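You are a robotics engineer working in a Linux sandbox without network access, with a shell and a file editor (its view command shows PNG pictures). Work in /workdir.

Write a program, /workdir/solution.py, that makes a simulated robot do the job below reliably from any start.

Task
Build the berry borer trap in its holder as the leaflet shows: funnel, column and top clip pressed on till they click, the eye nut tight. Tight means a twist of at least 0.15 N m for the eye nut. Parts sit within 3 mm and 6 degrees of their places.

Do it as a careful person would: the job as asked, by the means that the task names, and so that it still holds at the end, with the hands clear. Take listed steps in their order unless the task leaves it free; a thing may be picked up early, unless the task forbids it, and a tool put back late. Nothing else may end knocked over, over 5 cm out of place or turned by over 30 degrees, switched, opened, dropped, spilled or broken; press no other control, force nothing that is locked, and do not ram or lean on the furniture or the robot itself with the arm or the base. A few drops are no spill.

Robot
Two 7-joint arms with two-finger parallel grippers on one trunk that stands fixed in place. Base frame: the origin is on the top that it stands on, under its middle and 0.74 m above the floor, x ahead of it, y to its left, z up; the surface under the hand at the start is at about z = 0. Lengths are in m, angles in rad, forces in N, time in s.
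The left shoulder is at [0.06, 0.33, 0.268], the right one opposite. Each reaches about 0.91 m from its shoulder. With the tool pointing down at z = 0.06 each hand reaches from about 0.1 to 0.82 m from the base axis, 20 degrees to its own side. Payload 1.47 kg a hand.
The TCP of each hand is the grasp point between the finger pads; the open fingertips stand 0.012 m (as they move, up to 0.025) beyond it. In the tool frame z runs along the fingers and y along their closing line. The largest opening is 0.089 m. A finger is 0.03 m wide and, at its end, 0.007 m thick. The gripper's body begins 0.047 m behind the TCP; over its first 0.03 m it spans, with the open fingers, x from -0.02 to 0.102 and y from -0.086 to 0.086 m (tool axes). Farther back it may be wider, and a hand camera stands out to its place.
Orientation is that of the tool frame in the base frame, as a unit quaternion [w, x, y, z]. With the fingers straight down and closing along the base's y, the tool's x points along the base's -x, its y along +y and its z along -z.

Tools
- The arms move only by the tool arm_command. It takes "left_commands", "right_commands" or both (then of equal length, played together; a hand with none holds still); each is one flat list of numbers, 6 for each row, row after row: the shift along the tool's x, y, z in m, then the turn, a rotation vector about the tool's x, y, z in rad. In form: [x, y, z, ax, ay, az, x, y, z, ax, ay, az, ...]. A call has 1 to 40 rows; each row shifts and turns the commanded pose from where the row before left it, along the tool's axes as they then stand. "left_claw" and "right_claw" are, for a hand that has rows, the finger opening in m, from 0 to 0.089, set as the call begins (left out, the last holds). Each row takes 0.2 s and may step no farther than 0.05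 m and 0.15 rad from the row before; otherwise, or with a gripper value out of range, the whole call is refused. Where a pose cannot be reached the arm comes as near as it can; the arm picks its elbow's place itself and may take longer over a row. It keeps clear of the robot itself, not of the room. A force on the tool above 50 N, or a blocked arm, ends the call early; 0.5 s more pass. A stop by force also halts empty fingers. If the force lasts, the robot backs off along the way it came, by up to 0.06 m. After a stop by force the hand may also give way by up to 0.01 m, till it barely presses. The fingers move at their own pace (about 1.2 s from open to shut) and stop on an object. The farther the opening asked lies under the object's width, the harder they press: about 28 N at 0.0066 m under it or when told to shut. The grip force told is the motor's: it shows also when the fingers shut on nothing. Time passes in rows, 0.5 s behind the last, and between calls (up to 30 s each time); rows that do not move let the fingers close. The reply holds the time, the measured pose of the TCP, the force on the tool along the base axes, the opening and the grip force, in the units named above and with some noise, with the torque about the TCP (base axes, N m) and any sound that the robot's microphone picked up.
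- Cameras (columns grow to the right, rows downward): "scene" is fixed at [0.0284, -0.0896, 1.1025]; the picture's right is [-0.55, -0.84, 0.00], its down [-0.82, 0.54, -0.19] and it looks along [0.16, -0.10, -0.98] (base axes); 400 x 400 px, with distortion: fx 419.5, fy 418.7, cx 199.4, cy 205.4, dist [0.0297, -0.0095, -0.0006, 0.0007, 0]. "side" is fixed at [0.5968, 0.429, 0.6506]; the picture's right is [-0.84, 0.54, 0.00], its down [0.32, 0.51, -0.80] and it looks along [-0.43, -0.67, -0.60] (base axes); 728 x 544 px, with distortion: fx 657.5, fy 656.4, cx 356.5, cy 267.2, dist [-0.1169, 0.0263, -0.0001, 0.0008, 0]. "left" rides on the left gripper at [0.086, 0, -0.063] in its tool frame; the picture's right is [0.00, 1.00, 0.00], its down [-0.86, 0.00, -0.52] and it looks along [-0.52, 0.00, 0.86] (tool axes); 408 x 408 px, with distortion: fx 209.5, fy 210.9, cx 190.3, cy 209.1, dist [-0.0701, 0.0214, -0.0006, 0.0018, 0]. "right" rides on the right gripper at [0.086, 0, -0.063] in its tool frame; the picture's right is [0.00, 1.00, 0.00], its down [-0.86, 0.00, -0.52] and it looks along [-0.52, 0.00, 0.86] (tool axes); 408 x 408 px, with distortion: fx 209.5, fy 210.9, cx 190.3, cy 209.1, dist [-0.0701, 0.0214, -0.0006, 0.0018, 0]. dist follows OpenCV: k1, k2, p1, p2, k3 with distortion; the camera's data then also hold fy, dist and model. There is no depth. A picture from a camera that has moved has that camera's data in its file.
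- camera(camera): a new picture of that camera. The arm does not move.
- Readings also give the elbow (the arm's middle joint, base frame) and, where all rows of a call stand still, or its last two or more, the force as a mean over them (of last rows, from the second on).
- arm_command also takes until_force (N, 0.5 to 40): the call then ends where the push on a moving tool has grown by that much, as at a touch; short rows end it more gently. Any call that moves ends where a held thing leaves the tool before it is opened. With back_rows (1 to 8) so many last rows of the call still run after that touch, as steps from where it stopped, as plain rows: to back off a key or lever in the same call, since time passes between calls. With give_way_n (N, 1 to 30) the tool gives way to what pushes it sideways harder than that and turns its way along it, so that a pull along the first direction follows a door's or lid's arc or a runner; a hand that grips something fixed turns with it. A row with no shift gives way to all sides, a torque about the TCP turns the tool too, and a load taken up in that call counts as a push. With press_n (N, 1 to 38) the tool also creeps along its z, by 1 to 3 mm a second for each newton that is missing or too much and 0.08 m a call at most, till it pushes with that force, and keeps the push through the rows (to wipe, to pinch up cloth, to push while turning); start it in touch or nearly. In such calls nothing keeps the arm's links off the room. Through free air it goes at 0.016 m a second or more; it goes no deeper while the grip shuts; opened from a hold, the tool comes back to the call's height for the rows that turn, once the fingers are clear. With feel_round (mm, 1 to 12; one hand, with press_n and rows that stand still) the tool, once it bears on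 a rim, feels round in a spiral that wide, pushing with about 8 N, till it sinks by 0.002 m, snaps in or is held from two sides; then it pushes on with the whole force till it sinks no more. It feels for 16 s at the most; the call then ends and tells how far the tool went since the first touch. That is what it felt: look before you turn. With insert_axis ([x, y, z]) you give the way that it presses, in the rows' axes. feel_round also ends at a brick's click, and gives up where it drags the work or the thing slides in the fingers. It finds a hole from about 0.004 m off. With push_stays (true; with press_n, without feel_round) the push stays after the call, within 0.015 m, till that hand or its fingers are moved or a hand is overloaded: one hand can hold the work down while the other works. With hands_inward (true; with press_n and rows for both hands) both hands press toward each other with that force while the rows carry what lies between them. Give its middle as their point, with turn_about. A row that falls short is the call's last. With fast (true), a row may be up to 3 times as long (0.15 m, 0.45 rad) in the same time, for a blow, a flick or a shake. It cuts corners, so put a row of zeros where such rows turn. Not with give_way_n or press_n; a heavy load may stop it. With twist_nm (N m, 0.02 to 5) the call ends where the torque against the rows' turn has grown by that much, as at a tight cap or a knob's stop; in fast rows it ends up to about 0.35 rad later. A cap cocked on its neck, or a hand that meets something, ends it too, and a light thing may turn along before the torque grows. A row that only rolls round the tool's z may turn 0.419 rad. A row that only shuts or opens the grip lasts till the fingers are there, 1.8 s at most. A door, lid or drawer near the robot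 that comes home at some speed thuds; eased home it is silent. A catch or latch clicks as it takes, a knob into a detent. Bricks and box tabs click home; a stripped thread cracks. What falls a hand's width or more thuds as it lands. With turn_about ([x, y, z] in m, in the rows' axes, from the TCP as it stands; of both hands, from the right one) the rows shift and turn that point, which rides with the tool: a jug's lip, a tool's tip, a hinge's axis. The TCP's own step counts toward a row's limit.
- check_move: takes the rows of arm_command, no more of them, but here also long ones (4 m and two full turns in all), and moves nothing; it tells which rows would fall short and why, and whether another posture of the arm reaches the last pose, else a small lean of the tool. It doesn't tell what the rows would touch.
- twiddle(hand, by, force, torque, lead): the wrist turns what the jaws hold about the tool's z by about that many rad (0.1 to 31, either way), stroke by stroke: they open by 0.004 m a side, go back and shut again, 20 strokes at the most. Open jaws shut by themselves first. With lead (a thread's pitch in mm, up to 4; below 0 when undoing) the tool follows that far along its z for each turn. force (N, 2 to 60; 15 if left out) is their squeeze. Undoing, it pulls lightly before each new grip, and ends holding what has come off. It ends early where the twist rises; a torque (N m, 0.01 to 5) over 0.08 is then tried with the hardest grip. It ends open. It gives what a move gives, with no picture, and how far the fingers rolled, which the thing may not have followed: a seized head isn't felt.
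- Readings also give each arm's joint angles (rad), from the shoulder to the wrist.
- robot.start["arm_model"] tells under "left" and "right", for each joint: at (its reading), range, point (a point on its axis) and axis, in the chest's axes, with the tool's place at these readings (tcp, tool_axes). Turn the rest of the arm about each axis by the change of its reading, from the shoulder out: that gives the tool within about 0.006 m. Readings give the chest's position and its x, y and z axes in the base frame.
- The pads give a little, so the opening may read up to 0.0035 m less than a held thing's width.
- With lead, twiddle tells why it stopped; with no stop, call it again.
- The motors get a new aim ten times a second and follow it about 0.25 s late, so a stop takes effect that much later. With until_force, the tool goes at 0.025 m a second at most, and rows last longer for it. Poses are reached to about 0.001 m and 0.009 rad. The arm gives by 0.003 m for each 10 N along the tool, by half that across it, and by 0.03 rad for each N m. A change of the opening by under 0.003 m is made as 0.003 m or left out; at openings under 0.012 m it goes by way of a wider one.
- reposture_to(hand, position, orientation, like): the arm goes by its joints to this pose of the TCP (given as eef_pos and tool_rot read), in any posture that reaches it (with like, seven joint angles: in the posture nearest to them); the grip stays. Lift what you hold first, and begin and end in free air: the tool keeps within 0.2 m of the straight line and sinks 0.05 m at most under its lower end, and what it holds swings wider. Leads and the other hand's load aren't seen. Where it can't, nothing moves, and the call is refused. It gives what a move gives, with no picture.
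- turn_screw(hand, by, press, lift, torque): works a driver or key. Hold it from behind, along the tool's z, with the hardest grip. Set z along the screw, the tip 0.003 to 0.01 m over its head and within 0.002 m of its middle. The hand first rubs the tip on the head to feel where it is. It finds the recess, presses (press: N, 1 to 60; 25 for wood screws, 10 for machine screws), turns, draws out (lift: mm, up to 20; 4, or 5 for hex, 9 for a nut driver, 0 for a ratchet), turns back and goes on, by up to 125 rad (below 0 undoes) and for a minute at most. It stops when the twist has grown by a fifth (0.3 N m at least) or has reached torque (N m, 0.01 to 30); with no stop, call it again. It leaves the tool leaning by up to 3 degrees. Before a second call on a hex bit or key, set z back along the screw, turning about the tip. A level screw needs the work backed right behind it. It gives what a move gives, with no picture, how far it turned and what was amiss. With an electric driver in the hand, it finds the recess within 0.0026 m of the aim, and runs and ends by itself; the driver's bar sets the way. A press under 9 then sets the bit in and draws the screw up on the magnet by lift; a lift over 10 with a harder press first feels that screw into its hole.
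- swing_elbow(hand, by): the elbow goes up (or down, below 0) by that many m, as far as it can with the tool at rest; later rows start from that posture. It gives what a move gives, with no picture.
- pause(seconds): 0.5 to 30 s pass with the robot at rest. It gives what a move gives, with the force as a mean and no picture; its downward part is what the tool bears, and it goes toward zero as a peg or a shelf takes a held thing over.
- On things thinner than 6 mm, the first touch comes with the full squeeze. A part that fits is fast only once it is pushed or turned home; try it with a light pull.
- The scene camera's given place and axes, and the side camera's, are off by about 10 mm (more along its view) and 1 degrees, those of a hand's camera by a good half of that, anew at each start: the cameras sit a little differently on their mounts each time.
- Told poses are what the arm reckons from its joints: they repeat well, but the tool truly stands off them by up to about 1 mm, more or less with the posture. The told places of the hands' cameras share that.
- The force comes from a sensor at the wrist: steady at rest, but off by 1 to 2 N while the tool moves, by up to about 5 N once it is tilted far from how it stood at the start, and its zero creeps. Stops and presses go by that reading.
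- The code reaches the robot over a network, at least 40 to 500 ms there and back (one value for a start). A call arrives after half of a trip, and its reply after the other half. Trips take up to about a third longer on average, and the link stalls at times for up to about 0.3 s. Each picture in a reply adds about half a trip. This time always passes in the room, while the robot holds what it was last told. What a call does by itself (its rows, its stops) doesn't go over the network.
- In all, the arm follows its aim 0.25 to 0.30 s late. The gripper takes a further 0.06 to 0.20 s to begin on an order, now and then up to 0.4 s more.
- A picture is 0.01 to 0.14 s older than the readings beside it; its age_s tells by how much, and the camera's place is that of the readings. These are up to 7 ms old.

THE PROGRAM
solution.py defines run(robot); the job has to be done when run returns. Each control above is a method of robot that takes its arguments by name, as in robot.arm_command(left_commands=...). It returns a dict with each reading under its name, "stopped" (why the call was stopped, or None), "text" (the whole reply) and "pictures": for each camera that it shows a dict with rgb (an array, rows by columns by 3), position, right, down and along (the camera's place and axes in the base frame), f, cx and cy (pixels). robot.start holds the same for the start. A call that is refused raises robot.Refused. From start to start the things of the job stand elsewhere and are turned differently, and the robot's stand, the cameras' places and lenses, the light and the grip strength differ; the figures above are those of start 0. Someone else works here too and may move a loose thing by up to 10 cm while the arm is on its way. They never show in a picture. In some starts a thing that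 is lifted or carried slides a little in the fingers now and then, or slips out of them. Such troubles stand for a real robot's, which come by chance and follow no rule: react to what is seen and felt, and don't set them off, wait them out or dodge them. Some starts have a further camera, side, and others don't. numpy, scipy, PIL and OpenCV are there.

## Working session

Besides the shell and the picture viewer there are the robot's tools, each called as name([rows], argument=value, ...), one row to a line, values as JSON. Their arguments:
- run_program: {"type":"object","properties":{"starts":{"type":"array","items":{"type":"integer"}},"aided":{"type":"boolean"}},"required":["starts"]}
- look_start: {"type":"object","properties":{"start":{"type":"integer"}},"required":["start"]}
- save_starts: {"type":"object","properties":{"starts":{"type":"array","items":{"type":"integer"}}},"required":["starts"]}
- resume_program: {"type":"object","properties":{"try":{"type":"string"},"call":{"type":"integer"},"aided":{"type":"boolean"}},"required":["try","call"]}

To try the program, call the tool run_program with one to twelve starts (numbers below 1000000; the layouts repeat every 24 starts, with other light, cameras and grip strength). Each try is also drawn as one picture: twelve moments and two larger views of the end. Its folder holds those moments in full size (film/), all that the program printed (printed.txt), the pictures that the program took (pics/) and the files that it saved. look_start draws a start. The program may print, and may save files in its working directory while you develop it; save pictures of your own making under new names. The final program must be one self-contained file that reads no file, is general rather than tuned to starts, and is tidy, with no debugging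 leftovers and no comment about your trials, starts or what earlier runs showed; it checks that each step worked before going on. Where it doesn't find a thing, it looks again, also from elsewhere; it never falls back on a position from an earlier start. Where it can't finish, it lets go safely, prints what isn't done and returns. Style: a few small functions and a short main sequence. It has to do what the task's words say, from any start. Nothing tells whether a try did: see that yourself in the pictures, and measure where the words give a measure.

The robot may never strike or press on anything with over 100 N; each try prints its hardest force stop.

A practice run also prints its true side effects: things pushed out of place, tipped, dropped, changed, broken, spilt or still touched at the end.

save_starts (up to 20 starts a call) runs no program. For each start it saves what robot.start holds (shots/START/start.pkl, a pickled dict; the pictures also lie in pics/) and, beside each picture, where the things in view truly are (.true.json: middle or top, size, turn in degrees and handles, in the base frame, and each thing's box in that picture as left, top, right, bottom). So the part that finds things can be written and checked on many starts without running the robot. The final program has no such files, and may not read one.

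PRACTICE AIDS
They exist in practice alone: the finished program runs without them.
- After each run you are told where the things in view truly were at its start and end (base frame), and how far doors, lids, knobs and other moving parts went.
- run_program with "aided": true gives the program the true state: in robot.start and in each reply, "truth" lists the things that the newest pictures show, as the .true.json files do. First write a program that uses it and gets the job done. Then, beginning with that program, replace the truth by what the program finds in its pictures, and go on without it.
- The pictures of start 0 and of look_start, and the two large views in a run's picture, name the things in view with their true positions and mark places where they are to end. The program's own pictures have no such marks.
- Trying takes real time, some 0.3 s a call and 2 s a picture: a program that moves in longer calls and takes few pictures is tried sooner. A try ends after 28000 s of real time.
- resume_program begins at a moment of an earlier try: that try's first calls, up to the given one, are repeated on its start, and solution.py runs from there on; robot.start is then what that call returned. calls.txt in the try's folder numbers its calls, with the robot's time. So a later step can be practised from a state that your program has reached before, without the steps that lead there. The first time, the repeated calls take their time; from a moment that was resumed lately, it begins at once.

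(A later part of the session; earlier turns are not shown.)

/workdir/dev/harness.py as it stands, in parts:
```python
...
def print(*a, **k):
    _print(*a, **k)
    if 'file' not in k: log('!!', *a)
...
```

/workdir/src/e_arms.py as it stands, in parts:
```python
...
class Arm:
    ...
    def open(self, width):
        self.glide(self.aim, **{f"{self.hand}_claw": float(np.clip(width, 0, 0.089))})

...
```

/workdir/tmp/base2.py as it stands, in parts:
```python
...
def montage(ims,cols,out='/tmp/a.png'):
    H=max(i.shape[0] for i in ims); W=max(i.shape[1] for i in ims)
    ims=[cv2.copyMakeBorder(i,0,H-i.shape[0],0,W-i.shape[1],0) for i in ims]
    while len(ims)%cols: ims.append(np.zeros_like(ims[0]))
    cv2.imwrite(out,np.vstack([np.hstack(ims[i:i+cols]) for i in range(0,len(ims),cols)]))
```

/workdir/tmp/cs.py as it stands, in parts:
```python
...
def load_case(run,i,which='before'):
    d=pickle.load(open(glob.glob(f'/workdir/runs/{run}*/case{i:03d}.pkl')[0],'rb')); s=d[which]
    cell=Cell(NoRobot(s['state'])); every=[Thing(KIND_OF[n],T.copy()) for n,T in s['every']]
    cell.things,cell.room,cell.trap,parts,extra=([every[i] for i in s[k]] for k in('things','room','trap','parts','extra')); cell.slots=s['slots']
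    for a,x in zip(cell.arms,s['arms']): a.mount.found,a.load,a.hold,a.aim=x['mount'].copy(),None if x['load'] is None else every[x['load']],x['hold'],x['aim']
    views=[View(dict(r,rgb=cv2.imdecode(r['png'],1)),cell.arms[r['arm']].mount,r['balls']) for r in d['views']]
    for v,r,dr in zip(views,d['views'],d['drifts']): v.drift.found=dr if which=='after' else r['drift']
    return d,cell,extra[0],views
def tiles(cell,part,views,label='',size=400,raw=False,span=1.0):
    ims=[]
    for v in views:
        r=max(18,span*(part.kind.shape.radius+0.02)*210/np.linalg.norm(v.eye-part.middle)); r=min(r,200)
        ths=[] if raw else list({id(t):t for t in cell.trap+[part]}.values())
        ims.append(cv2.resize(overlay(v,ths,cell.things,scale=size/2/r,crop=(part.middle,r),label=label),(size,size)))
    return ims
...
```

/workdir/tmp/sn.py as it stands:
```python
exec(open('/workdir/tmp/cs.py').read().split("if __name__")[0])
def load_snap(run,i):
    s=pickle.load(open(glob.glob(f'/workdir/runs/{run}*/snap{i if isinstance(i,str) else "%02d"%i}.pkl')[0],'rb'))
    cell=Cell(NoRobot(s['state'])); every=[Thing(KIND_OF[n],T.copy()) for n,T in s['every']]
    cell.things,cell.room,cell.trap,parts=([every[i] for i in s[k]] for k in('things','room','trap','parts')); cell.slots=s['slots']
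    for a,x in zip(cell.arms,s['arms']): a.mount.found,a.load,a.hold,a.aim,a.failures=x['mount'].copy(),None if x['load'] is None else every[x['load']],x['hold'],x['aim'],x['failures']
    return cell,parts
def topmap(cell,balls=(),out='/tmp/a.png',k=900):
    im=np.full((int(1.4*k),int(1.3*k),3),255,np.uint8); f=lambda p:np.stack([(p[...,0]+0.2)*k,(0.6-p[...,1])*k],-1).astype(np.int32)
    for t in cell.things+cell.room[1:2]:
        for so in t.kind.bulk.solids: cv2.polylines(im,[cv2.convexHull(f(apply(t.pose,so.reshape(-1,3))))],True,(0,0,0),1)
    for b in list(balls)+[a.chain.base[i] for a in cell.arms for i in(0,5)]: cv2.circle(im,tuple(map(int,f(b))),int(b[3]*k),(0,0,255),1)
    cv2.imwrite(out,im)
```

```bash
cd /workdir; grep -E "CASE|!!|STEP" runs/030_start113/trace.txt | cut -c1-150 | sed 's/ moved.*turned/ t/; s/cpu.*//' | head -90
```

```text
== STEP 0 catch jar after call 28 clock 54 
   CASE 1 again catch jar: True ratings [0.61] t [0.1, -0.1, 0.3] 
!! DROP catch jar from [256.0, -16.0, 170.0]
!! the catch jar is not where it was
   CASE 2 SIGHT catch jar 0.54 at [309.0, -12.0, 25.0] lean 90 spots 1 
   CASE 3 SIGHT catch jar 0.56 at [309.0, -12.0, 25.0] lean 90 spots 1 
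   CASE 4 again catch jar: True ratings [0.61] t [0.1, 0.2, 0.0] 
   CASE 5 load catch jar: True ratings [0.47] t [0.1, 0.1, -0.0] 
   CASE 6 load catch jar: True ratings [0.47] t [-0.1, 0.3, 0.1] 
   CASE 7 load catch jar: True ratings [0.5] t [0.0, -0.2, -0.3] 
   CASE 8 seated catch jar: True ratings [0.49] t [0.4, 0.5, 0.2] 
== STEP 1 lift strainer after call 90 clock 185 
   CASE 9 again lift strainer: False ratings [0.01] t [-0.0, 0.0, 32.8] 
!! the lift strainer is not where it was
   CASE 10 SIGHT lift strainer 0.45 at [439.0, -28.0, 39.0] lean 0 spots 1 
   CASE 11 SIGHT lift strainer 0.50 at [440.0, -28.0, 39.0] lean 0 spots 1 
   CASE 12 again lift strainer: True ratings [0.46] t [-0.0, 0.0, -0.2] 
   CASE 13 load lift strainer: True ratings [0.43, 0.43] t [-0.7, 0.0, 0.0] 
   CASE 14 load lift strainer: True ratings [0.47, 0.47] t [0.1, 0.3, 0.1] 
   CASE 15 seated lift strainer: True ratings [0.3] t [-0.4, 0.2, -0.2] 
== STEP 2 funnel after call 131 clock 260 
   CASE 16 again funnel: True ratings [0.52] t [0.0, -0.1, -0.1] 
   CASE 17 load funnel: True ratings [0.47] t [-0.2, -0.2, 0.0] 
!! DROP funnel from [264.0, -173.0, 117.0]
!! the funnel is not where it was
   CASE 18 SIGHT funnel 0.40 at [264.0, -173.0, 98.0] lean 0 spots 1 
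   CASE 19 SIGHT funnel 0.41 at [264.0, -173.0, 98.0] lean 0 spots 1 
   CASE 20 seated funnel: True ratings [0.48] t [-0.1, 0.1, -0.1] 
== STEP 3 column after call 171 clock 340 
   CASE 21 again column: True ratings [0.45] t [-0.0, 0.1, -0.1] 
!! DROP column from [573.0, -304.0, 334.0]
!! the column is not where it was
   CASE 22 SIGHT column 0.30 at [332.0, -244.0, 14.0] lean 94 spots 1 
   CASE 23 SIGHT column 0.41 at [333.0, -244.0, 16.0] lean 90 spots 1 
   CASE 24 again column: True ratings [0.43] t [0.1, -0.1, -0.0] 
!! the right hand got no hold of the column
   CASE 25 again column: False ratings [0.05] t [-42.6, 36.1, 0.2] 
!! the column is not where it was
   CASE 26 SIGHT column 0.20 at [468.0, -518.0, 212.0] lean 72 spots 1 
   CASE 27 SIGHT column 0.05 at [452.0, -478.0, 233.0] lean 107 spots 1 
   CASE 28 SIGHT column 0.22 at [596.0, -341.0, 212.0] lean 122 spots 3 
   CASE 29 SIGHT column 0.07 at [623.0, -354.0, 206.0] lean 120 spots 1 
   CASE 30 SIGHT column 0.18 at [713.0, -849.0, 43.0] lean 0 spots 1 
   CASE 31 SIGHT column 0.07 at [738.0, -850.0, 43.0] lean 180 spots 1 
   CASE 32 SIGHT column 0.17 at [238.0, -267.0, 18.0] lean 90 spots 4 
   CASE 33 SIGHT column 0.31 at [235.0, -264.0, -2.0] lean 73 spots 1 
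   CASE 34 again column: True ratings [0.28] t [-71.0, 150.6, -50.7] 
!! the column is not where it was
   CASE 35 SIGHT column 0.23 at [152.0, -505.0, 225.0] lean 91 spots 1 
   CASE 36 SIGHT column 0.03 at [137.0, -467.0, 229.0] lean 57 spots 1 
   CASE 37 SIGHT column 0.34 at [246.0, -259.0, 18.0] lean 90 spots 3 
   CASE 38 SIGHT column 0.31 at [236.0, -266.0, 18.0] lean 90 spots 1 
   CASE 39 again column: True ratings [0.51] t [0.1, 179.6, -0.0] 
!! the column is not where it was
   CASE 40 SIGHT column 0.17 at [42.0, -55.0, 92.0] lean 72 spots 1 
   CASE 41 SIGHT column 0.08 at [66.0, -19.0, 84.0] lean 83 spots 1 
   CASE 42 SIGHT column 0.38 at [247.0, -264.0, 17.0] lean 90 spots 3 
   CASE 43 SIGHT column 0.28 at [260.0, -270.0, 17.0] lean 90 spots 1 
!! no hand can get at the part
!! no hand can get at the part
!! no hand can get at the part
!! no hand can get at the part
!! no hand can get at the part
!! Stopped: the column could not be handled. Not done: column, vane, vane, vane, vane, lure vial, top clip, rain roof, eye nut.
```

```bash
cd /workdir; export OMP_NUM_THREADS=1 OPENBLAS_NUM_THREADS=1; cat > tmp/j1.py <<'E'
exec(open('/workdir/tmp/sn.py').read())
ims=[]
for i in (33,34,38,39,43):
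    d,cell,part,views=load_case('030_start113',i,'after')
    ims+=tiles(cell,part,views[-3:],str(i),size=300,raw=False,span=2)
topmap(cell,out='/tmp/b.png',k=500)
b=cv2.imread('/tmp/b.png'); ims.append(b[280:580,50:350])
montage(ims,4)
E
python3 tmp/j1.py; grep -A14 "CASE 34" runs/030_start113/trace.txt | cut -c1-220; grep -A6 "CASE 39" runs/030_start113/trace.txt | cut -c1-220
```

```text
   CASE 34 again column: True ratings [0.28] moved [4.3, -5.5, 0.0] turned [-71.0, 150.6, -50.7] cpu 0.5
256 arm_co R pick>drag>touch>_dev_steer {'until_force': 2, 'rows': '32:[-0.1, -22.7, 41.3][0.1, -0.1, 0.0]'} t567 p[266.1, -271.7, 58.9] w0.0 F[0.3, -0.4, 0.9] stopped in row 19 (right hand): FORCE
257 arm_co R pick>drag>_dev_steer {'press_n': 3, 'insert_axis': [-0.0, -0.4794, 0.8776], 'rows': '26:[-43.2, -22.0, -12.2][0.0, 0.0, 0.0]'} t573 p[310.1, -295.0, 43.2] w0.0 F[0.0, 2.1, 3.1] 
258 arm_co R pick>drag>move>_dev_steer {'rows': '2:[-0.0, 19.0, -35.2][0.0, 0.0, 0.0]'} t574 p[310.2, -296.1, 82.1] w0.0 F[0.3, -0.2, -0.1] 
!! the column is not where it was
259 repost L seek>look_round>look_at>go>_dev_steer  t576 p[387.5, 380.6, 485.2] w88.8 F[-0.1, -0.2, -0.3] 
260 repost L seek>look_round>look_at>go>_dev_steer  t579 p[227.8, -151.6, 203.3] w88.8 F[-0.2, -0.6, -0.4] 
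261 camera L seek>look_round>look_at>look  
262 repost R seek>look_round>look_at>go>_dev_steer  t582 p[446.5, -549.0, 314.5] w0.0 F[0.5, 0.2, 0.0] 
263 repost R seek>look_round>look_at>go>_dev_steer  t585 p[290.1, -289.9, 229.4] w0.0 F[0.3, 0.2, 0.4] 
264 camera R seek>look_round>look_at>look  
265 repost R seek>look_round>look_at>go>_dev_steer  t587 p[290.6, -247.8, 229.1] w0.0 F[0.2, -0.1, -0.2] 
266 camera R seek>look_round>look_at>look  
   CASE 35 SIGHT column 0.23 at [152.0, -505.0, 225.0] lean 91 spots 1 cpu 3
267 repost R seek>look_round>look_at>go>_dev_steer  t593 p[193.1, -427.7, 310.1] w0.0 F[0.0, 0.3, 0.3] 
   CASE 39 again column: True ratings [0.51] moved [-1.3, 3.3, -0.1] turned [0.1, 179.6, -0.0] cpu 0.5
285 arm_co R pick>drag>touch>_dev_steer {'until_force': 2, 'rows': '32:[0.1, -22.6, 41.1][-0.1, -0.0, 0.1]'} t662 p[239.2, -275.5, 59.6] w0.0 F[0.1, -0.5, 1.2] stopped in row 27 (right hand): FORCE
286 arm_co R pick>drag>_dev_steer {'press_n': 3, 'insert_axis': [-0.0, -0.4794, 0.8776], 'rows': '25:[-12.9, -42.4, -23.1][0.0, 0.0, 0.0]'} t667 p[280.8, -300.7, 47.0] w0.0 F[0.0, -0.4, 0.7] 
287 arm_co R pick>drag>move>_dev_steer {'rows': '2:[0.0, 19.2, -35.1][0.0, 0.0, 0.0]'} t668 p[280.8, -301.0, 87.7] w0.0 F[0.5, -0.8, 0.6] 
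!! the column is not where it was
288 repost R seek>look_round>look_at>go>_dev_steer  t670 p[290.4, -366.5, 204.4] w0.0 F[0.1, -0.4, 0.3] 
289 camera R seek>look_round>look_at>look  
```

View /tmp/a.png

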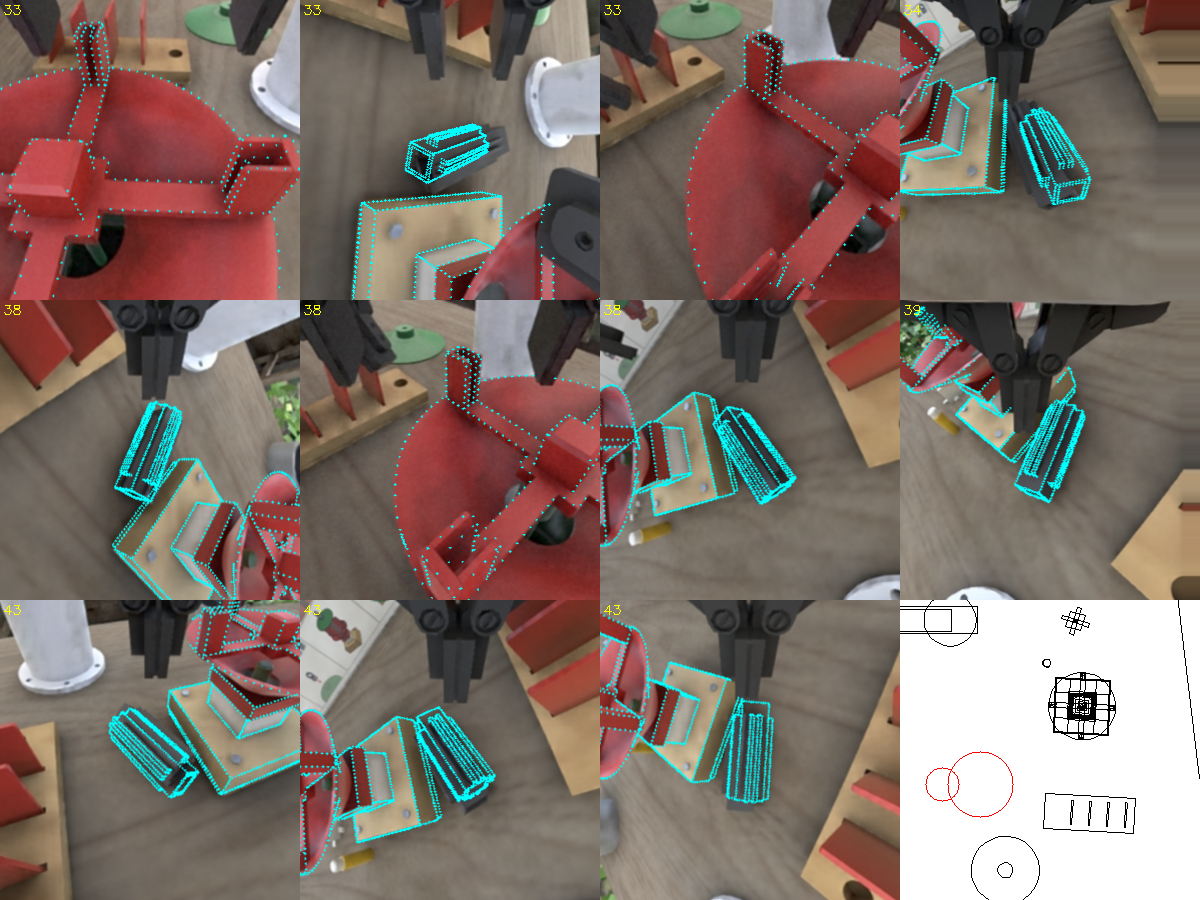

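```bash
cd /workdir; grep -l "left the tool" runs/0[0-2]*/trace.txt | while read f; do grep -B1 "left the tool" $f | grep -v press_home | grep "left the tool" | cut -c1-200 | sed "s|^|$(echo $f | cut -d/ -f2) |"; done | head -30; cat runs/029_*/printed.txt | sort | uniq -c | sort -rn | head -20
```

```text
020_start3 80 repost R present>go  t154 p[452.4, 110.6, 227.7] w0.0 F[3.4, -0.8, 3.5] heard: thud | stopped (right hand): the held thing left the tool; the commanded pose is now the measured one
022_start3 !! the right hand did not get there (stopped in row 2 (right hand): the held thing left the tool; the commanded pose is now the measured one)
029_start106 385 repost L present>go  t800 p[324.4, 53.1, 277.2] w0.0 F[0.6, 0.5, 0.5] heard: thud | stopped (left hand): the held thing left the tool; the commanded pose is now the measured one
029_start107 206 arm_co R pick {'rows': '4:[-0.1, 0.4, -80.0][0.0, 0.0, 0.0]'} t383 p[413.9, -369.5, 152.1] w0.0 F[0.2, -0.5, -0.4] stopped in row 4 (right hand): the held thing left the tool; the commanded pose i
029_start108 !! the left hand did not get there (stopped in row 2 (left hand): the held thing left the tool; the commanded pose is now the measured one)
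029_start111 79 arm_co L lower>touch {'until_force': 5, 'rows': '6:[-0.0, -0.3, 7.7][0.2, -0.6, 0.4]'} t153 p[267.1, -188.9, 158.8] w0.0 F[0.6, -0.2, -0.1] stopped in row 6 (left hand): the held thing left the too
029_start111 140 repost L present>go  t292 p[287.1, -155.1, 229.9] w0.0 F[-2.5, -0.4, -0.3] heard: thud | stopped (left hand): the held thing left the tool; the commanded pose is now the measured one
029_start111 !! the left hand did not get there (stopped in row 2 (left hand): the held thing left the tool; the commanded pose is now the measured one)
029_start5 !! the right hand did not get there (stopped in row 2 (right hand): the held thing left the tool; the commanded pose is now the measured one)
     10 the eye nut is not where it was
      8 the lift strainer catches 59 mm above its seat
      4 the vane is nowhere to be seen
      3 the vane could not be passed to the other hand
      3 the lure vial is nowhere to be seen
      2 the lure vial is not where it was
      2 the lift strainer is not where it was
      2 the left hand did not get there (stopped in row 2 (left hand): the held thing left the tool; the commanded pose is now the measured one)
      2 the funnel is not where it was
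      1 the vane is not where it was
      1 the vane catches 29 mm above its seat
      1 the vane catches 28 mm above its seat
      1 the right hand did not get there (stopped in row 2 (right hand): the held thing left the tool; the commanded pose is now the measured one)
      1 the lift strainer is nowhere to be seen
      1 the lift strainer could not be passed to the other hand
      1 the lift strainer catches 58 mm above its seat
      1 the left hand did not get there (out of reach)
      1 the column is not where it was
      1 Stopped: the vane could not be handled. Not done: vane, vane, lure vial, top clip, rain roof, eye nut.
      1 Stopped: the lift strainer could not be handled. Not done: lift strainer, funnel, column, vane, vane, vane, vane, lure vial, top clip, rain roof, eye nut.
```

```bash
cd /workdir; for s in 115 116; do echo == $s; grep -E "SIGHT|!!|False" runs/030_start$s/trace.txt | cut -c1-150 | sed 's/ moved.*turned/ t/; s/cpu.*//; s/spots.*//' | grep -v "not where"; done | head -100
```

```text
== 115
   CASE 1 SIGHT top clip 0.44 at [692.0, -336.0, 28.0] lean 0 
   CASE 2 SIGHT top clip 0.48 at [691.0, -336.0, 28.0] lean 0 
!! DROP lift strainer from [336.0, -160.0, 112.0]
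   CASE 10 SIGHT lift strainer 0.20 at [335.0, -159.0, 52.0] lean 0 
   CASE 11 SIGHT lift strainer 0.19 at [335.0, -160.0, 52.0] lean 0 
   CASE 12 SIGHT lift strainer 0.19 at [335.0, -160.0, 52.0] lean 0 
   CASE 13 SIGHT lift strainer 0.22 at [335.0, -160.0, 52.0] lean 0 
   CASE 14 SIGHT lift strainer 0.22 at [335.0, -160.0, 52.0] lean 0 
   CASE 15 SIGHT lift strainer 0.24 at [335.0, -159.0, 52.0] lean 0 
   CASE 16 SIGHT lift strainer 0.24 at [335.0, -159.0, 52.0] lean 0 
   CASE 17 SIGHT lift strainer 0.24 at [335.0, -159.0, 52.0] lean 0 
!! DROP funnel from [271.0, 19.0, 397.0]
   CASE 20 SIGHT funnel 0.40 at [152.0, -117.0, 38.0] lean 0 
   CASE 21 SIGHT funnel 0.46 at [152.0, -118.0, 38.0] lean 0 
!! DROP column from [471.0, -115.0, 97.0]
   CASE 27 SIGHT column 0.35 at [410.0, -72.0, 18.0] lean 90 
   CASE 28 SIGHT column 0.44 at [410.0, -72.0, 16.0] lean 90 
!! DROP vane from [363.0, -183.0, 309.0]
   CASE 34 SIGHT vane 0.18 at [363.0, -185.0, 145.0] lean 0 
   CASE 35 SIGHT vane 0.20 at [337.0, -212.0, 105.0] lean 67 
   CASE 36 SIGHT vane 0.19 at [364.0, -183.0, 145.0] lean 0 
   CASE 37 SIGHT vane 0.24 at [364.0, -184.0, 145.0] lean 0 
   CASE 38 SIGHT vane 0.28 at [371.0, -156.0, 87.0] lean 121 
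   CASE 39 SIGHT vane 0.29 at [364.0, -184.0, 145.0] lean 0 
!! DROP vane from [384.0, -222.0, 260.0]
   CASE 50 SIGHT vane 0.64 at [175.0, -314.0, 2.0] lean 90 
   CASE 51 SIGHT vane 0.67 at [174.0, -314.0, 1.0] lean 90 
!! the vane could not be passed to the other hand
   CASE 54 again vane: False ratings [0.16] t [-0.6, -54.5, -117.5] 
   CASE 55 SIGHT vane 0.66 at [202.0, 18.0, 1.0] lean 90 
   CASE 56 SIGHT vane 0.68 at [202.0, 18.0, 1.0] lean 90 
!! DROP eye nut from [345.0, 34.0, 287.0]
   CASE 75 SIGHT eye nut 0.24 at [160.0, 102.0, 8.0] lean 104 
   CASE 76 SIGHT eye nut 0.42 at [161.0, 103.0, 8.0] lean 103 
== 116
!! DROP lift strainer from [447.0, -279.0, 119.0]
   CASE 7 SIGHT lift strainer 0.44 at [448.0, -279.0, 39.0] lean 0 
   CASE 8 SIGHT lift strainer 0.50 at [448.0, -279.0, 39.0] lean 0 
!! DROP funnel from [325.0, 86.0, 117.0]
   CASE 14 SIGHT funnel 0.48 at [326.0, 85.0, 38.0] lean 0 
   CASE 15 SIGHT funnel 0.49 at [325.0, 85.0, 38.0] lean 0 
!! DROP vane from [255.0, -251.0, 259.0]
   CASE 25 SIGHT vane 0.45 at [7.0, -247.0, 48.0] lean 65 
   CASE 26 SIGHT vane 0.56 at [18.0, -247.0, 24.0] lean 90 
!! the right hand got no hold of the vane
!! the right hand got no hold of the vane
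!! the right hand got no hold of the vane
!! the right hand got no hold of the vane
   CASE 37 SIGHT vane 0.49 at [344.0, -470.0, 40.0] lean 0 
   CASE 38 SIGHT vane 0.55 at [344.0, -470.0, 40.0] lean 0 
!! DROP vane from [339.0, -395.0, 267.0]
   CASE 40 SIGHT vane 0.62 at [362.0, -373.0, 1.0] lean 90 
   CASE 41 SIGHT vane 0.57 at [361.0, -372.0, 2.0] lean 90 
!! DROP vane from [374.0, -355.0, 263.0]
   CASE 48 SIGHT vane 0.48 at [383.0, -363.0, 36.0] lean 1 
   CASE 49 SIGHT vane 0.52 at [383.0, -363.0, 36.0] lean 1 
!! DROP vane from [272.0, -465.0, 120.0]
   CASE 55 SIGHT vane 0.36 at [275.0, -466.0, 40.0] lean 0 
   CASE 56 SIGHT vane 0.43 at [275.0, -466.0, 39.0] lean 175 
!! DROP rain roof from [268.0, -636.0, 96.0]
   CASE 71 SIGHT rain roof 0.67 at [269.0, -637.0, 15.0] lean 0 
   CASE 72 SIGHT rain roof 0.67 at [269.0, -637.0, 15.0] lean 0 
   CASE 74 SIGHT rain roof 0.63 at [396.0, -611.0, 15.0] lean 0 
   CASE 75 SIGHT rain roof 0.65 at [395.0, -611.0, 15.0] lean 0 
!! DROP eye nut from [402.0, -65.0, 87.0]
   CASE 81 SIGHT eye nut 0.40 at [391.0, -23.0, 8.0] lean 102 
   CASE 82 SIGHT eye nut 0.45 at [391.0, -23.0, 8.0] lean 102 
```

```bash
cd /workdir; sed -n '/CASE 26 SIGHT/,/CASE 33/p' runs/030_start116/trace.txt | grep -v camera | sed 's/>_dev_steer//; s/_dev_//g' | cut -c1-210 | head -60
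```

```text
   CASE 26 SIGHT vane 0.56 at [18.0, -247.0, 24.0] lean 90 spots 1 cpu 5
233 repost R pick>go  t513 p[16.2, -224.5, 297.1] w0.0 F[-0.8, 0.3, -0.8] stops so far: 1, the hardest at 50 N
234 repost R pick>go  t515 p[-58.4, -248.9, 231.5] w0.0 F[-0.9, 0.4, -0.3] stops so far: 1, the hardest at 50 N
235 repost L pick>go_to_any>make_room>retire>go  t517 p[271.6, 541.7, 350.2] w9.7 F[0.9, -0.4, -0.2] stops so far: 1, the hardest at 50 N
236 repost R pick>go  t518 p[-57.9, -249.2, 92.2] w0.0 F[-0.7, 0.4, -0.5] stops so far: 1, the hardest at 50 N
237 arm_co R pick>open {'right_claw': 0.017} t520 p[-58.0, -249.2, 92.3] w16.7 F[-0.9, 0.4, -0.3] stops so far: 1, the hardest at 50 N
   CASE 27 again vane: True ratings [0.47] moved [0.1, 0.3, 0.0] turned [0.1, -0.0, -0.0] cpu 0.4
239 arm_co R pick>grasp>grasp>move {'rows': '1:[0.2, 0.6, 14.0][-0.0, -0.0, -0.1]'} t522 p[-48.5, -247.1, 82.1] w16.7 F[-1.1, 0.6, -0.5] stops so far: 1, the hardest at 50 N
240 arm_co R pick>grasp>grasp>touch {'until_force': 6, 'rows': '12:[-0.0, -0.3, 56.0][-0.0, 0.0, -0.1]'} t525 p[-16.2, -247.8, 50.8] w16.7 F[-1.0, 0.3, 0.0] right hand out of reach, approached as far as the arm
241 arm_co R pick>grasp>grasp {'rows': '3:[0.5, 0.1, -58.9][-0.1, 0.0, -0.2]'} t526 p[-58.0, -248.3, 91.8] w16.7 F[-1.0, 0.4, -0.3] stops so far: 1, the hardest at 50 N
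!! the right hand got no hold of the vane
242 repost R pick>go  t532 p[-320.7, -137.2, 131.7] w16.7 F[-0.7, 0.2, -0.3] stops so far: 1, the hardest at 50 N
243 repost R pick>go  t534 p[-60.7, -248.0, 82.4] w16.7 F[-0.9, 0.5, -0.4] stops so far: 1, the hardest at 50 N
244 arm_co R pick>open {'right_claw': 0.017} t535 p[-60.8, -247.7, 82.2] w16.7 F[-0.7, 0.5, -0.4] stops so far: 1, the hardest at 50 N
   CASE 28 again vane: True ratings [0.44] moved [0.2, -0.3, 0.0] turned [-0.2, -0.0, -0.0] cpu 0.3
246 arm_co R pick>grasp>grasp>move {'rows': '1:[0.0, 0.2, 14.3][-0.2, 0.1, 0.2]'} t537 p[-50.7, -248.6, 71.7] w16.7 F[-0.9, 0.3, -0.4] stops so far: 1, the hardest at 50 N
247 arm_co R pick>grasp>grasp>touch {'until_force': 6, 'rows': '12:[0.1, -0.2, 56.0][0.0, -0.0, -0.1]'} t540 p[-16.9, -248.0, 39.0] w16.7 F[-0.9, 0.5, -0.2] right hand out of reach, approached as far as the arm
248 arm_co R pick>grasp>grasp {'rows': '3:[-0.4, -0.2, -61.1][0.1, -0.1, -0.1]'} t541 p[-61.0, -248.2, 82.0] w16.7 F[-0.9, 0.8, -0.1] stops so far: 1, the hardest at 50 N
!! the right hand got no hold of the vane
249 repost R pick>go  t547 p[-23.4, -247.8, 103.9] w16.7 F[-0.6, 0.5, -0.1] stops so far: 1, the hardest at 50 N
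250 arm_co R pick>open {'right_claw': 0.017} t548 p[-23.5, -247.7, 103.9] w16.7 F[-0.5, 0.6, 0.0] stops so far: 1, the hardest at 50 N
   CASE 29 again vane: True ratings [0.53] moved [0.0, 0.2, 0.0] turned [0.1, 0.0, -0.1] cpu 0.4
252 arm_co R pick>grasp>grasp>move {'rows': '1:[0.2, 0.1, 14.3][0.0, 0.0, -0.1]'} t550 p[-19.8, -248.6, 89.6] w16.7 F[-0.5, 0.4, 0.0] stops so far: 1, the hardest at 50 N
253 arm_co R pick>grasp>grasp>touch {'until_force': 6, 'rows': '12:[0.0, 0.3, 55.9][-0.0, 0.0, 0.0]'} t552 p[-14.3, -247.5, 67.9] w16.7 F[-0.8, 0.3, -0.4] right hand out of reach, approached as far as the arm c
254 arm_co R pick>grasp>grasp {'rows': '2:[-0.3, -0.2, -36.6][-0.0, 0.1, 0.0]'} t553 p[-23.2, -248.4, 103.3] w16.7 F[-0.8, 0.5, -0.5] stops so far: 1, the hardest at 50 N
!! the right hand got no hold of the vane
255 repost R pick>go  t556 p[-23.4, -248.4, 103.8] w16.7 F[-0.7, 0.4, -0.2] stops so far: 1, the hardest at 50 N
256 arm_co R pick>open {'right_claw': 0.017} t558 p[-23.5, -248.4, 103.8] w16.7 F[-0.6, 0.4, -0.4] stops so far: 1, the hardest at 50 N
   CASE 30 again vane: True ratings [0.55] moved [0.0, -0.0, 0.0] turned [0.1, 0.0, -0.1] cpu 0.4
258 arm_co R pick>grasp>grasp>move {'rows': '1:[0.1, 0.3, 14.2][0.0, 0.0, -0.2]'} t559 p[-20.2, -247.7, 89.5] w16.7 F[-0.8, 0.6, -0.2] stops so far: 1, the hardest at 50 N
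259 arm_co R pick>grasp>grasp>touch {'until_force': 6, 'rows': '12:[-0.1, -0.0, 55.9][0.0, 0.1, -0.0]'} t561 p[-14.2, -247.8, 67.6] w16.7 F[-0.9, 0.6, -0.3] right hand out of reach, approached as far as the arm
260 arm_co R pick>grasp>grasp {'rows': '2:[-0.3, 0.1, -36.9][0.0, 0.1, -0.1]'} t562 p[-23.6, -247.7, 103.5] w16.7 F[-0.6, 0.4, -0.4] stops so far: 1, the hardest at 50 N
!! the right hand got no hold of the vane
261 repost R pick>go  t569 p[-60.0, -248.3, 82.2] w16.7 F[-1.1, 0.7, -0.3] stops so far: 1, the hardest at 50 N
262 arm_co R pick>open {'right_claw': 0.017} t570 p[-60.1, -248.5, 82.0] w16.7 F[-0.8, 0.7, -0.3] stops so far: 1, the hardest at 50 N
   CASE 31 again vane: True ratings [0.48] moved [0.2, -0.1, 0.0] turned [-0.2, 0.0, 0.0] cpu 0.3
264 arm_co R pick>grasp>grasp>move {'rows': '1:[-0.1, -0.2, 14.1][-0.1, 0.0, 0.1]'} t571 p[-50.4, -247.4, 71.9] w16.7 F[-0.7, 0.3, -0.3] stops so far: 1, the hardest at 50 N
265 arm_co R pick>grasp>grasp>touch {'until_force': 6, 'rows': '12:[0.0, 0.2, 56.0][-0.0, 0.0, -0.0]'} t575 p[-10.6, -248.0, 32.6] w16.7 F[-0.6, 0.4, -0.4] stops so far: 1, the hardest at 50 N
266 arm_co R pick>grasp>grasp>open {'right_claw': 0.0} t576 p[-10.6, -247.6, 32.6] w3.2 F[-0.6, 0.6, -0.1] stops so far: 1, the hardest at 50 N
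267 arm_co R pick {'rows': '4:[56.6, -0.3, -56.5][0.0, 0.0, 0.0]'} t578 p[-10.6, -247.6, 112.6] w3.2 F[-0.6, 0.5, -0.5] stops so far: 1, the hardest at 50 N
268 repost L present>hand_over>go_to_any>make_room>retire>go  t580 p[272.4, 541.3, 350.3] w9.7 F[1.0, -0.3, -0.3] stops so far: 1, the hardest at 50 N
269 repost R present>hand_over>go  t583 p[199.6, -148.9, 425.3] w3.2 F[-0.5, 0.7, -0.3] stops so far: 1, the hardest at 50 N
   REFUSED reposture_to right present>hand_over>go it found no way there; nothing moved
   REFUSED reposture_to right present>hand_over>go it found no way there; nothing moved
   REFUSED reposture_to right present>hand_over>go it found no way there; nothing moved
270 repost R present>hand_over>go  t586 p[248.4, -67.6, 151.2] w3.2 F[-0.7, 0.7, -0.4] stops so far: 1, the hardest at 50 N
   REFUSED reposture_to right present>hand_over>go it found no way there; nothing moved
   REFUSED reposture_to right present>hand_over>go it found no way there; nothing moved
   REFUSED reposture_to right present>hand_over>go it found no way there; nothing moved
   REFUSED reposture_to right present>hand_over>go it found no way there; nothing moved
   REFUSED reposture_to right present>hand_over>go it found no way there; nothing moved
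   REFUSED reposture_to right present>hand_over>go it found no way there; nothing moved
   REFUSED reposture_to right present>hand_over>go it found no way there; nothing moved
271 repost R present>hand_over>go  t590 p[208.3, -19.2, 132.8] w3.2 F[-0.3, 0.4, -0.1] stops so far: 1, the hardest at 50 N
272 repost R present>hand_over>go  t593 p[287.6, 42.7, 267.8] w3.2 F[-0.7, 0.5, -0.5] stops so far: 1, the hardest at 50 N
273 repost L present>hand_over>go  t595 p[297.1, 156.2, 332.9] w9.7 F[1.0, 0.1, -0.4] stops so far: 1, the hardest at 50 N
274 arm_co L present>hand_over>open {'left_claw': 0.017} t597 p[297.0, 156.1, 332.7] w16.3 F[1.1, 0.2, -0.4] stops so far: 1, the hardest at 50 N
   CASE 32 load vane: True ratings [0.45] moved [-0.1, 0.0, -0.4] turned [-0.3, -0.2, -0.3] cpu 0.4
277 arm_co L present>hand_over>grasp>grasp>move {'rows': '1:[0.8, 0.1, 13.9][0.3, -0.2, 0.3]'} t599 p[295.7, 145.4, 324.4] w16.3 F[1.0, 0.2, -0.5] stops so far: 1, the hardest at 50 N
278 arm_co L present>hand_over>grasp>grasp>touch {'until_force': 6, 'rows': '12:[-0.1, 0.1, 56.0][-0.0, -0.1, -0.0]'} t603 p[292.0, 97.8, 293.7] w16.3 F[1.2, 0.2, -0.5] stops so far: 1, the hardest at 50 N
```

```bash
cd /workdir; sed -n '/CASE 51 SIGHT/,/CASE 55/p' runs/030_start115/trace.txt | grep -v camera | sed 's/>_dev_steer//; s/_dev_//g' | cut -c1-190 | head -30
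```

```text
   CASE 51 SIGHT vane 0.67 at [174.0, -314.0, 1.0] lean 90 spots 1 cpu 5
368 repost R pick>go  t811 p[222.1, -342.1, 85.2] w0.0 F[0.6, 0.8, -0.4] 
369 arm_co R pick>open {'right_claw': 0.063} t813 p[222.0, -342.2, 85.1] w63.3 F[0.5, 0.9, -0.4] 
   CASE 52 again vane: True ratings [0.53] moved [-0.0, -0.2, 0.0] turned [-0.0, -0.1, 0.0] cpu 0.3
371 arm_co R pick>grasp>grasp>move {'rows': '1:[-0.0, -0.2, 14.0][0.0, 0.0, 0.1]'} t815 p[215.9, -338.9, 73.5] w63.3 F[0.8, 0.7, -0.4] 
372 arm_co R pick>grasp>grasp>touch {'until_force': 6, 'rows': '12:[-0.1, 0.1, 56.1][0.0, 0.0, 0.0]'} t818 p[191.8, -324.3, 25.3] w63.6 F[0.3, 0.5, 3.9] 
373 arm_co R pick>grasp>grasp>open {'right_claw': 0.0} t820 p[193.3, -324.5, 27.7] w49.3 F[0.1, -0.3, 11.4] 
374 arm_co R pick {'rows': '4:[39.5, -0.1, -69.6][0.0, 0.0, 0.0]'} t822 p[191.9, -324.3, 103.6] w49.3 F[0.8, 0.9, -0.4] 
375 repost R present>hand_over>go  t824 p[222.1, -342.5, 164.1] w49.3 F[0.8, 0.9, -0.7] 
376 repost R present>hand_over>go  t830 p[446.5, -241.6, 291.4] w49.3 F[0.4, -0.4, -0.6] 
377 repost L present>hand_over>go  t832 p[428.1, -161.4, 312.2] w88.8 F[0.1, -0.4, 0.1] 
378 arm_co L present>hand_over>open {'left_claw': 0.017} t834 p[427.7, -161.4, 312.3] w16.8 F[0.1, -0.2, 0.2] 
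   CASE 53 load vane: True ratings [0.53] moved [-2.6, 11.6, -13.6] turned [-35.1, -0.2, 0.2] cpu 0.5
381 repost L present>hand_over>put_down>go_to_any>make_room>retire>go  t839 p[350.3, 252.6, 350.0] w16.8 F[0.1, 0.3, 0.3] 
382 repost R present>hand_over>put_down>go  t841 p[209.9, 101.0, 299.4] w49.3 F[0.6, 0.0, -0.5] 
383 repost R present>hand_over>put_down>go  t843 p[221.1, 17.4, 126.5] w49.3 F[1.0, 0.2, -0.6] 
384 arm_co R present>hand_over>put_down>touch {'until_force': 3, 'rows': '40:[-0.0, 0.1, 98.9][-0.0, -0.0, -0.0]'} t848 p[221.1, 17.7, 76.0] w49.3 F[0.8, 0.1, -0.7] stopped in row 23 (right 
385 arm_co R present>hand_over>put_down>release>open {'right_claw': 0.0633} t849 p[221.1, 17.8, 75.9] w63.3 F[0.9, 0.2, -0.5] 
386 arm_co R present>hand_over>put_down>release>move {'rows': '3:[0.0, 0.0, -50.0][0.0, 0.0, 0.0]'} t851 p[221.3, 17.2, 126.1] w63.3 F[0.9, 0.1, -0.5] 
!! the vane could not be passed to the other hand
387 arm_co L back_off {'until_force': 10, 'rows': '13:[0.3, 0.0, -60.3][-0.1, -0.1, -0.1]'} t854 p[350.6, 252.7, 410.1] w16.8 F[0.8, -0.2, 0.0] 
388 repost R pick>go  t857 p[172.3, 17.7, 92.9] w63.3 F[0.7, -0.8, -0.7] 
389 arm_co R pick>open {'right_claw': 0.017} t858 p[172.3, 17.8, 92.9] w17.6 F[0.6, -0.6, -0.6] 
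   CASE 54 again vane: False ratings [0.16] moved [-4.6, 10.2, 0.0] turned [-0.6, -54.5, -117.5] cpu 0.3
!! the vane is not where it was
391 arm_co L back_off {'until_force': 10, 'rows': '12:[-0.3, -0.1, -59.7][0.1, -0.0, -0.0]'} t862 p[351.2, 252.4, 470.0] w16.8 F[0.5, 0.5, 0.8] 
392 repost R seek>look_round>look_at>go_to_any>make_room>retire>go  t865 p[487.5, -113.4, 321.7] w17.6 F[1.1, -1.0, -1.2] 
393 repost R seek>look_round>look_at>go_to_any>make_room>retire>go  t868 p[272.7, -542.0, 349.8] w17.6 F[0.9, 0.1, -0.4] 
394 repost L seek>look_round>look_at>go  t870 p[231.5, -23.1, 228.2] w16.8 F[0.6, 0.2, 0.1] 
396 repost L seek>look_round>look_at>go  t874 p[261.0, 48.6, 229.2] w16.8 F[0.8, 0.0, 0.4] 
```

```bash
cd /workdir; grep -n -m1 -B6 -A3 "stops so far" runs/030_start116/trace.txt | sed 's/>_dev_steer//; s/_dev_//g' | cut -c1-330; grep -h "out of reach, appr" runs/030_start116/trace.txt | head -1 | cut -c150-500; python3 - <<'E'
import json,glob,collections
c=collections.Counter()
for f in glob.glob('/workdir/runs/029*/legs.txt')+glob.glob('/workdir/runs/030*/legs.txt'):
    for l in open(f):
        d=json.loads(l); c[d.get('refused','ok')[:150]]+=1
print(c)
E
```

```text
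199-162 arm_co L lower>touch {'until_force': 3, 'rows': '11:[0.0, 0.1, 15.8][0.0, -0.0, 0.0]'} t362 p[291.3, -252.6, 137.1] w17.3 F[0.4, -0.4, 0.4] stopped in row 11 (left hand): FORCE
200-163 arm_co L release>open {'left_claw': 0.0313} t364 p[291.3, -252.6, 137.0] w31.2 F[0.4, -0.5, -0.3] 
201-164 arm_co L release>move {'rows': '3:[0.0, 0.0, -50.0][0.0, 0.0, 0.0]'} t365 p[291.9, -251.4, 187.2] w31.2 F[0.6, -0.4, -0.2] 
202-165 repost L press_home>bring_a_hand>go  t366 p[291.8, -252.4, 178.2] w31.2 F[0.4, -0.5, -0.2] 
203-166 arm_co L press_home>bring_a_hand>open {'left_claw': 0.0} t368 p[291.8, -252.4, 178.3] w0.0 F[0.4, -0.4, -0.1] 
204-167 arm_co L press_home>touch {'until_force': 4, 'rows': '22:[0.2, 0.0, 32.0][-0.1, -0.0, 0.0]'} t372 p[291.6, -252.5, 153.5] w0.0 F[0.3, -0.2, 0.5] stopped in row 20 (left hand): FORCE
205:168 arm_co L press_home {'press_n': 38, 'rows': '12:[0.0, 0.0, 0.0][0.0, 0.0, 0.0]'} t374 p[291.8, -255.9, 152.1] w0.0 F[0.4, -0.1, 0.5] heard: snap | stops so far: 1, the hardest at 50 N | stopped in row 5 (left hand): the force on the tool passed its limit at 50 N (the readings are from after the stop); the commanded pose 
206-169 arm_co L press_home>move {'rows': '2:[0.5, -0.1, -49.8][-0.2, -0.1, 0.1]'} t376 p[291.8, -254.8, 202.4] w0.0 F[0.9, -0.2, 0.0] stops so far: 1, the hardest at 50 N
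207-170 camera L check_seat>look  
208-171 camera R check_seat>look  
 F[-1.0, 0.3, 0.0] right hand out of reach, approached as far as the arm can: row 11 (row 11: the arm would meet the robot's body; short by 0.005 m and 0.0 rad) | stops so far: 1, the hardest at 50 N
Counter({'ok': 2145, 'it found no way there; nothing moved': 448})
```

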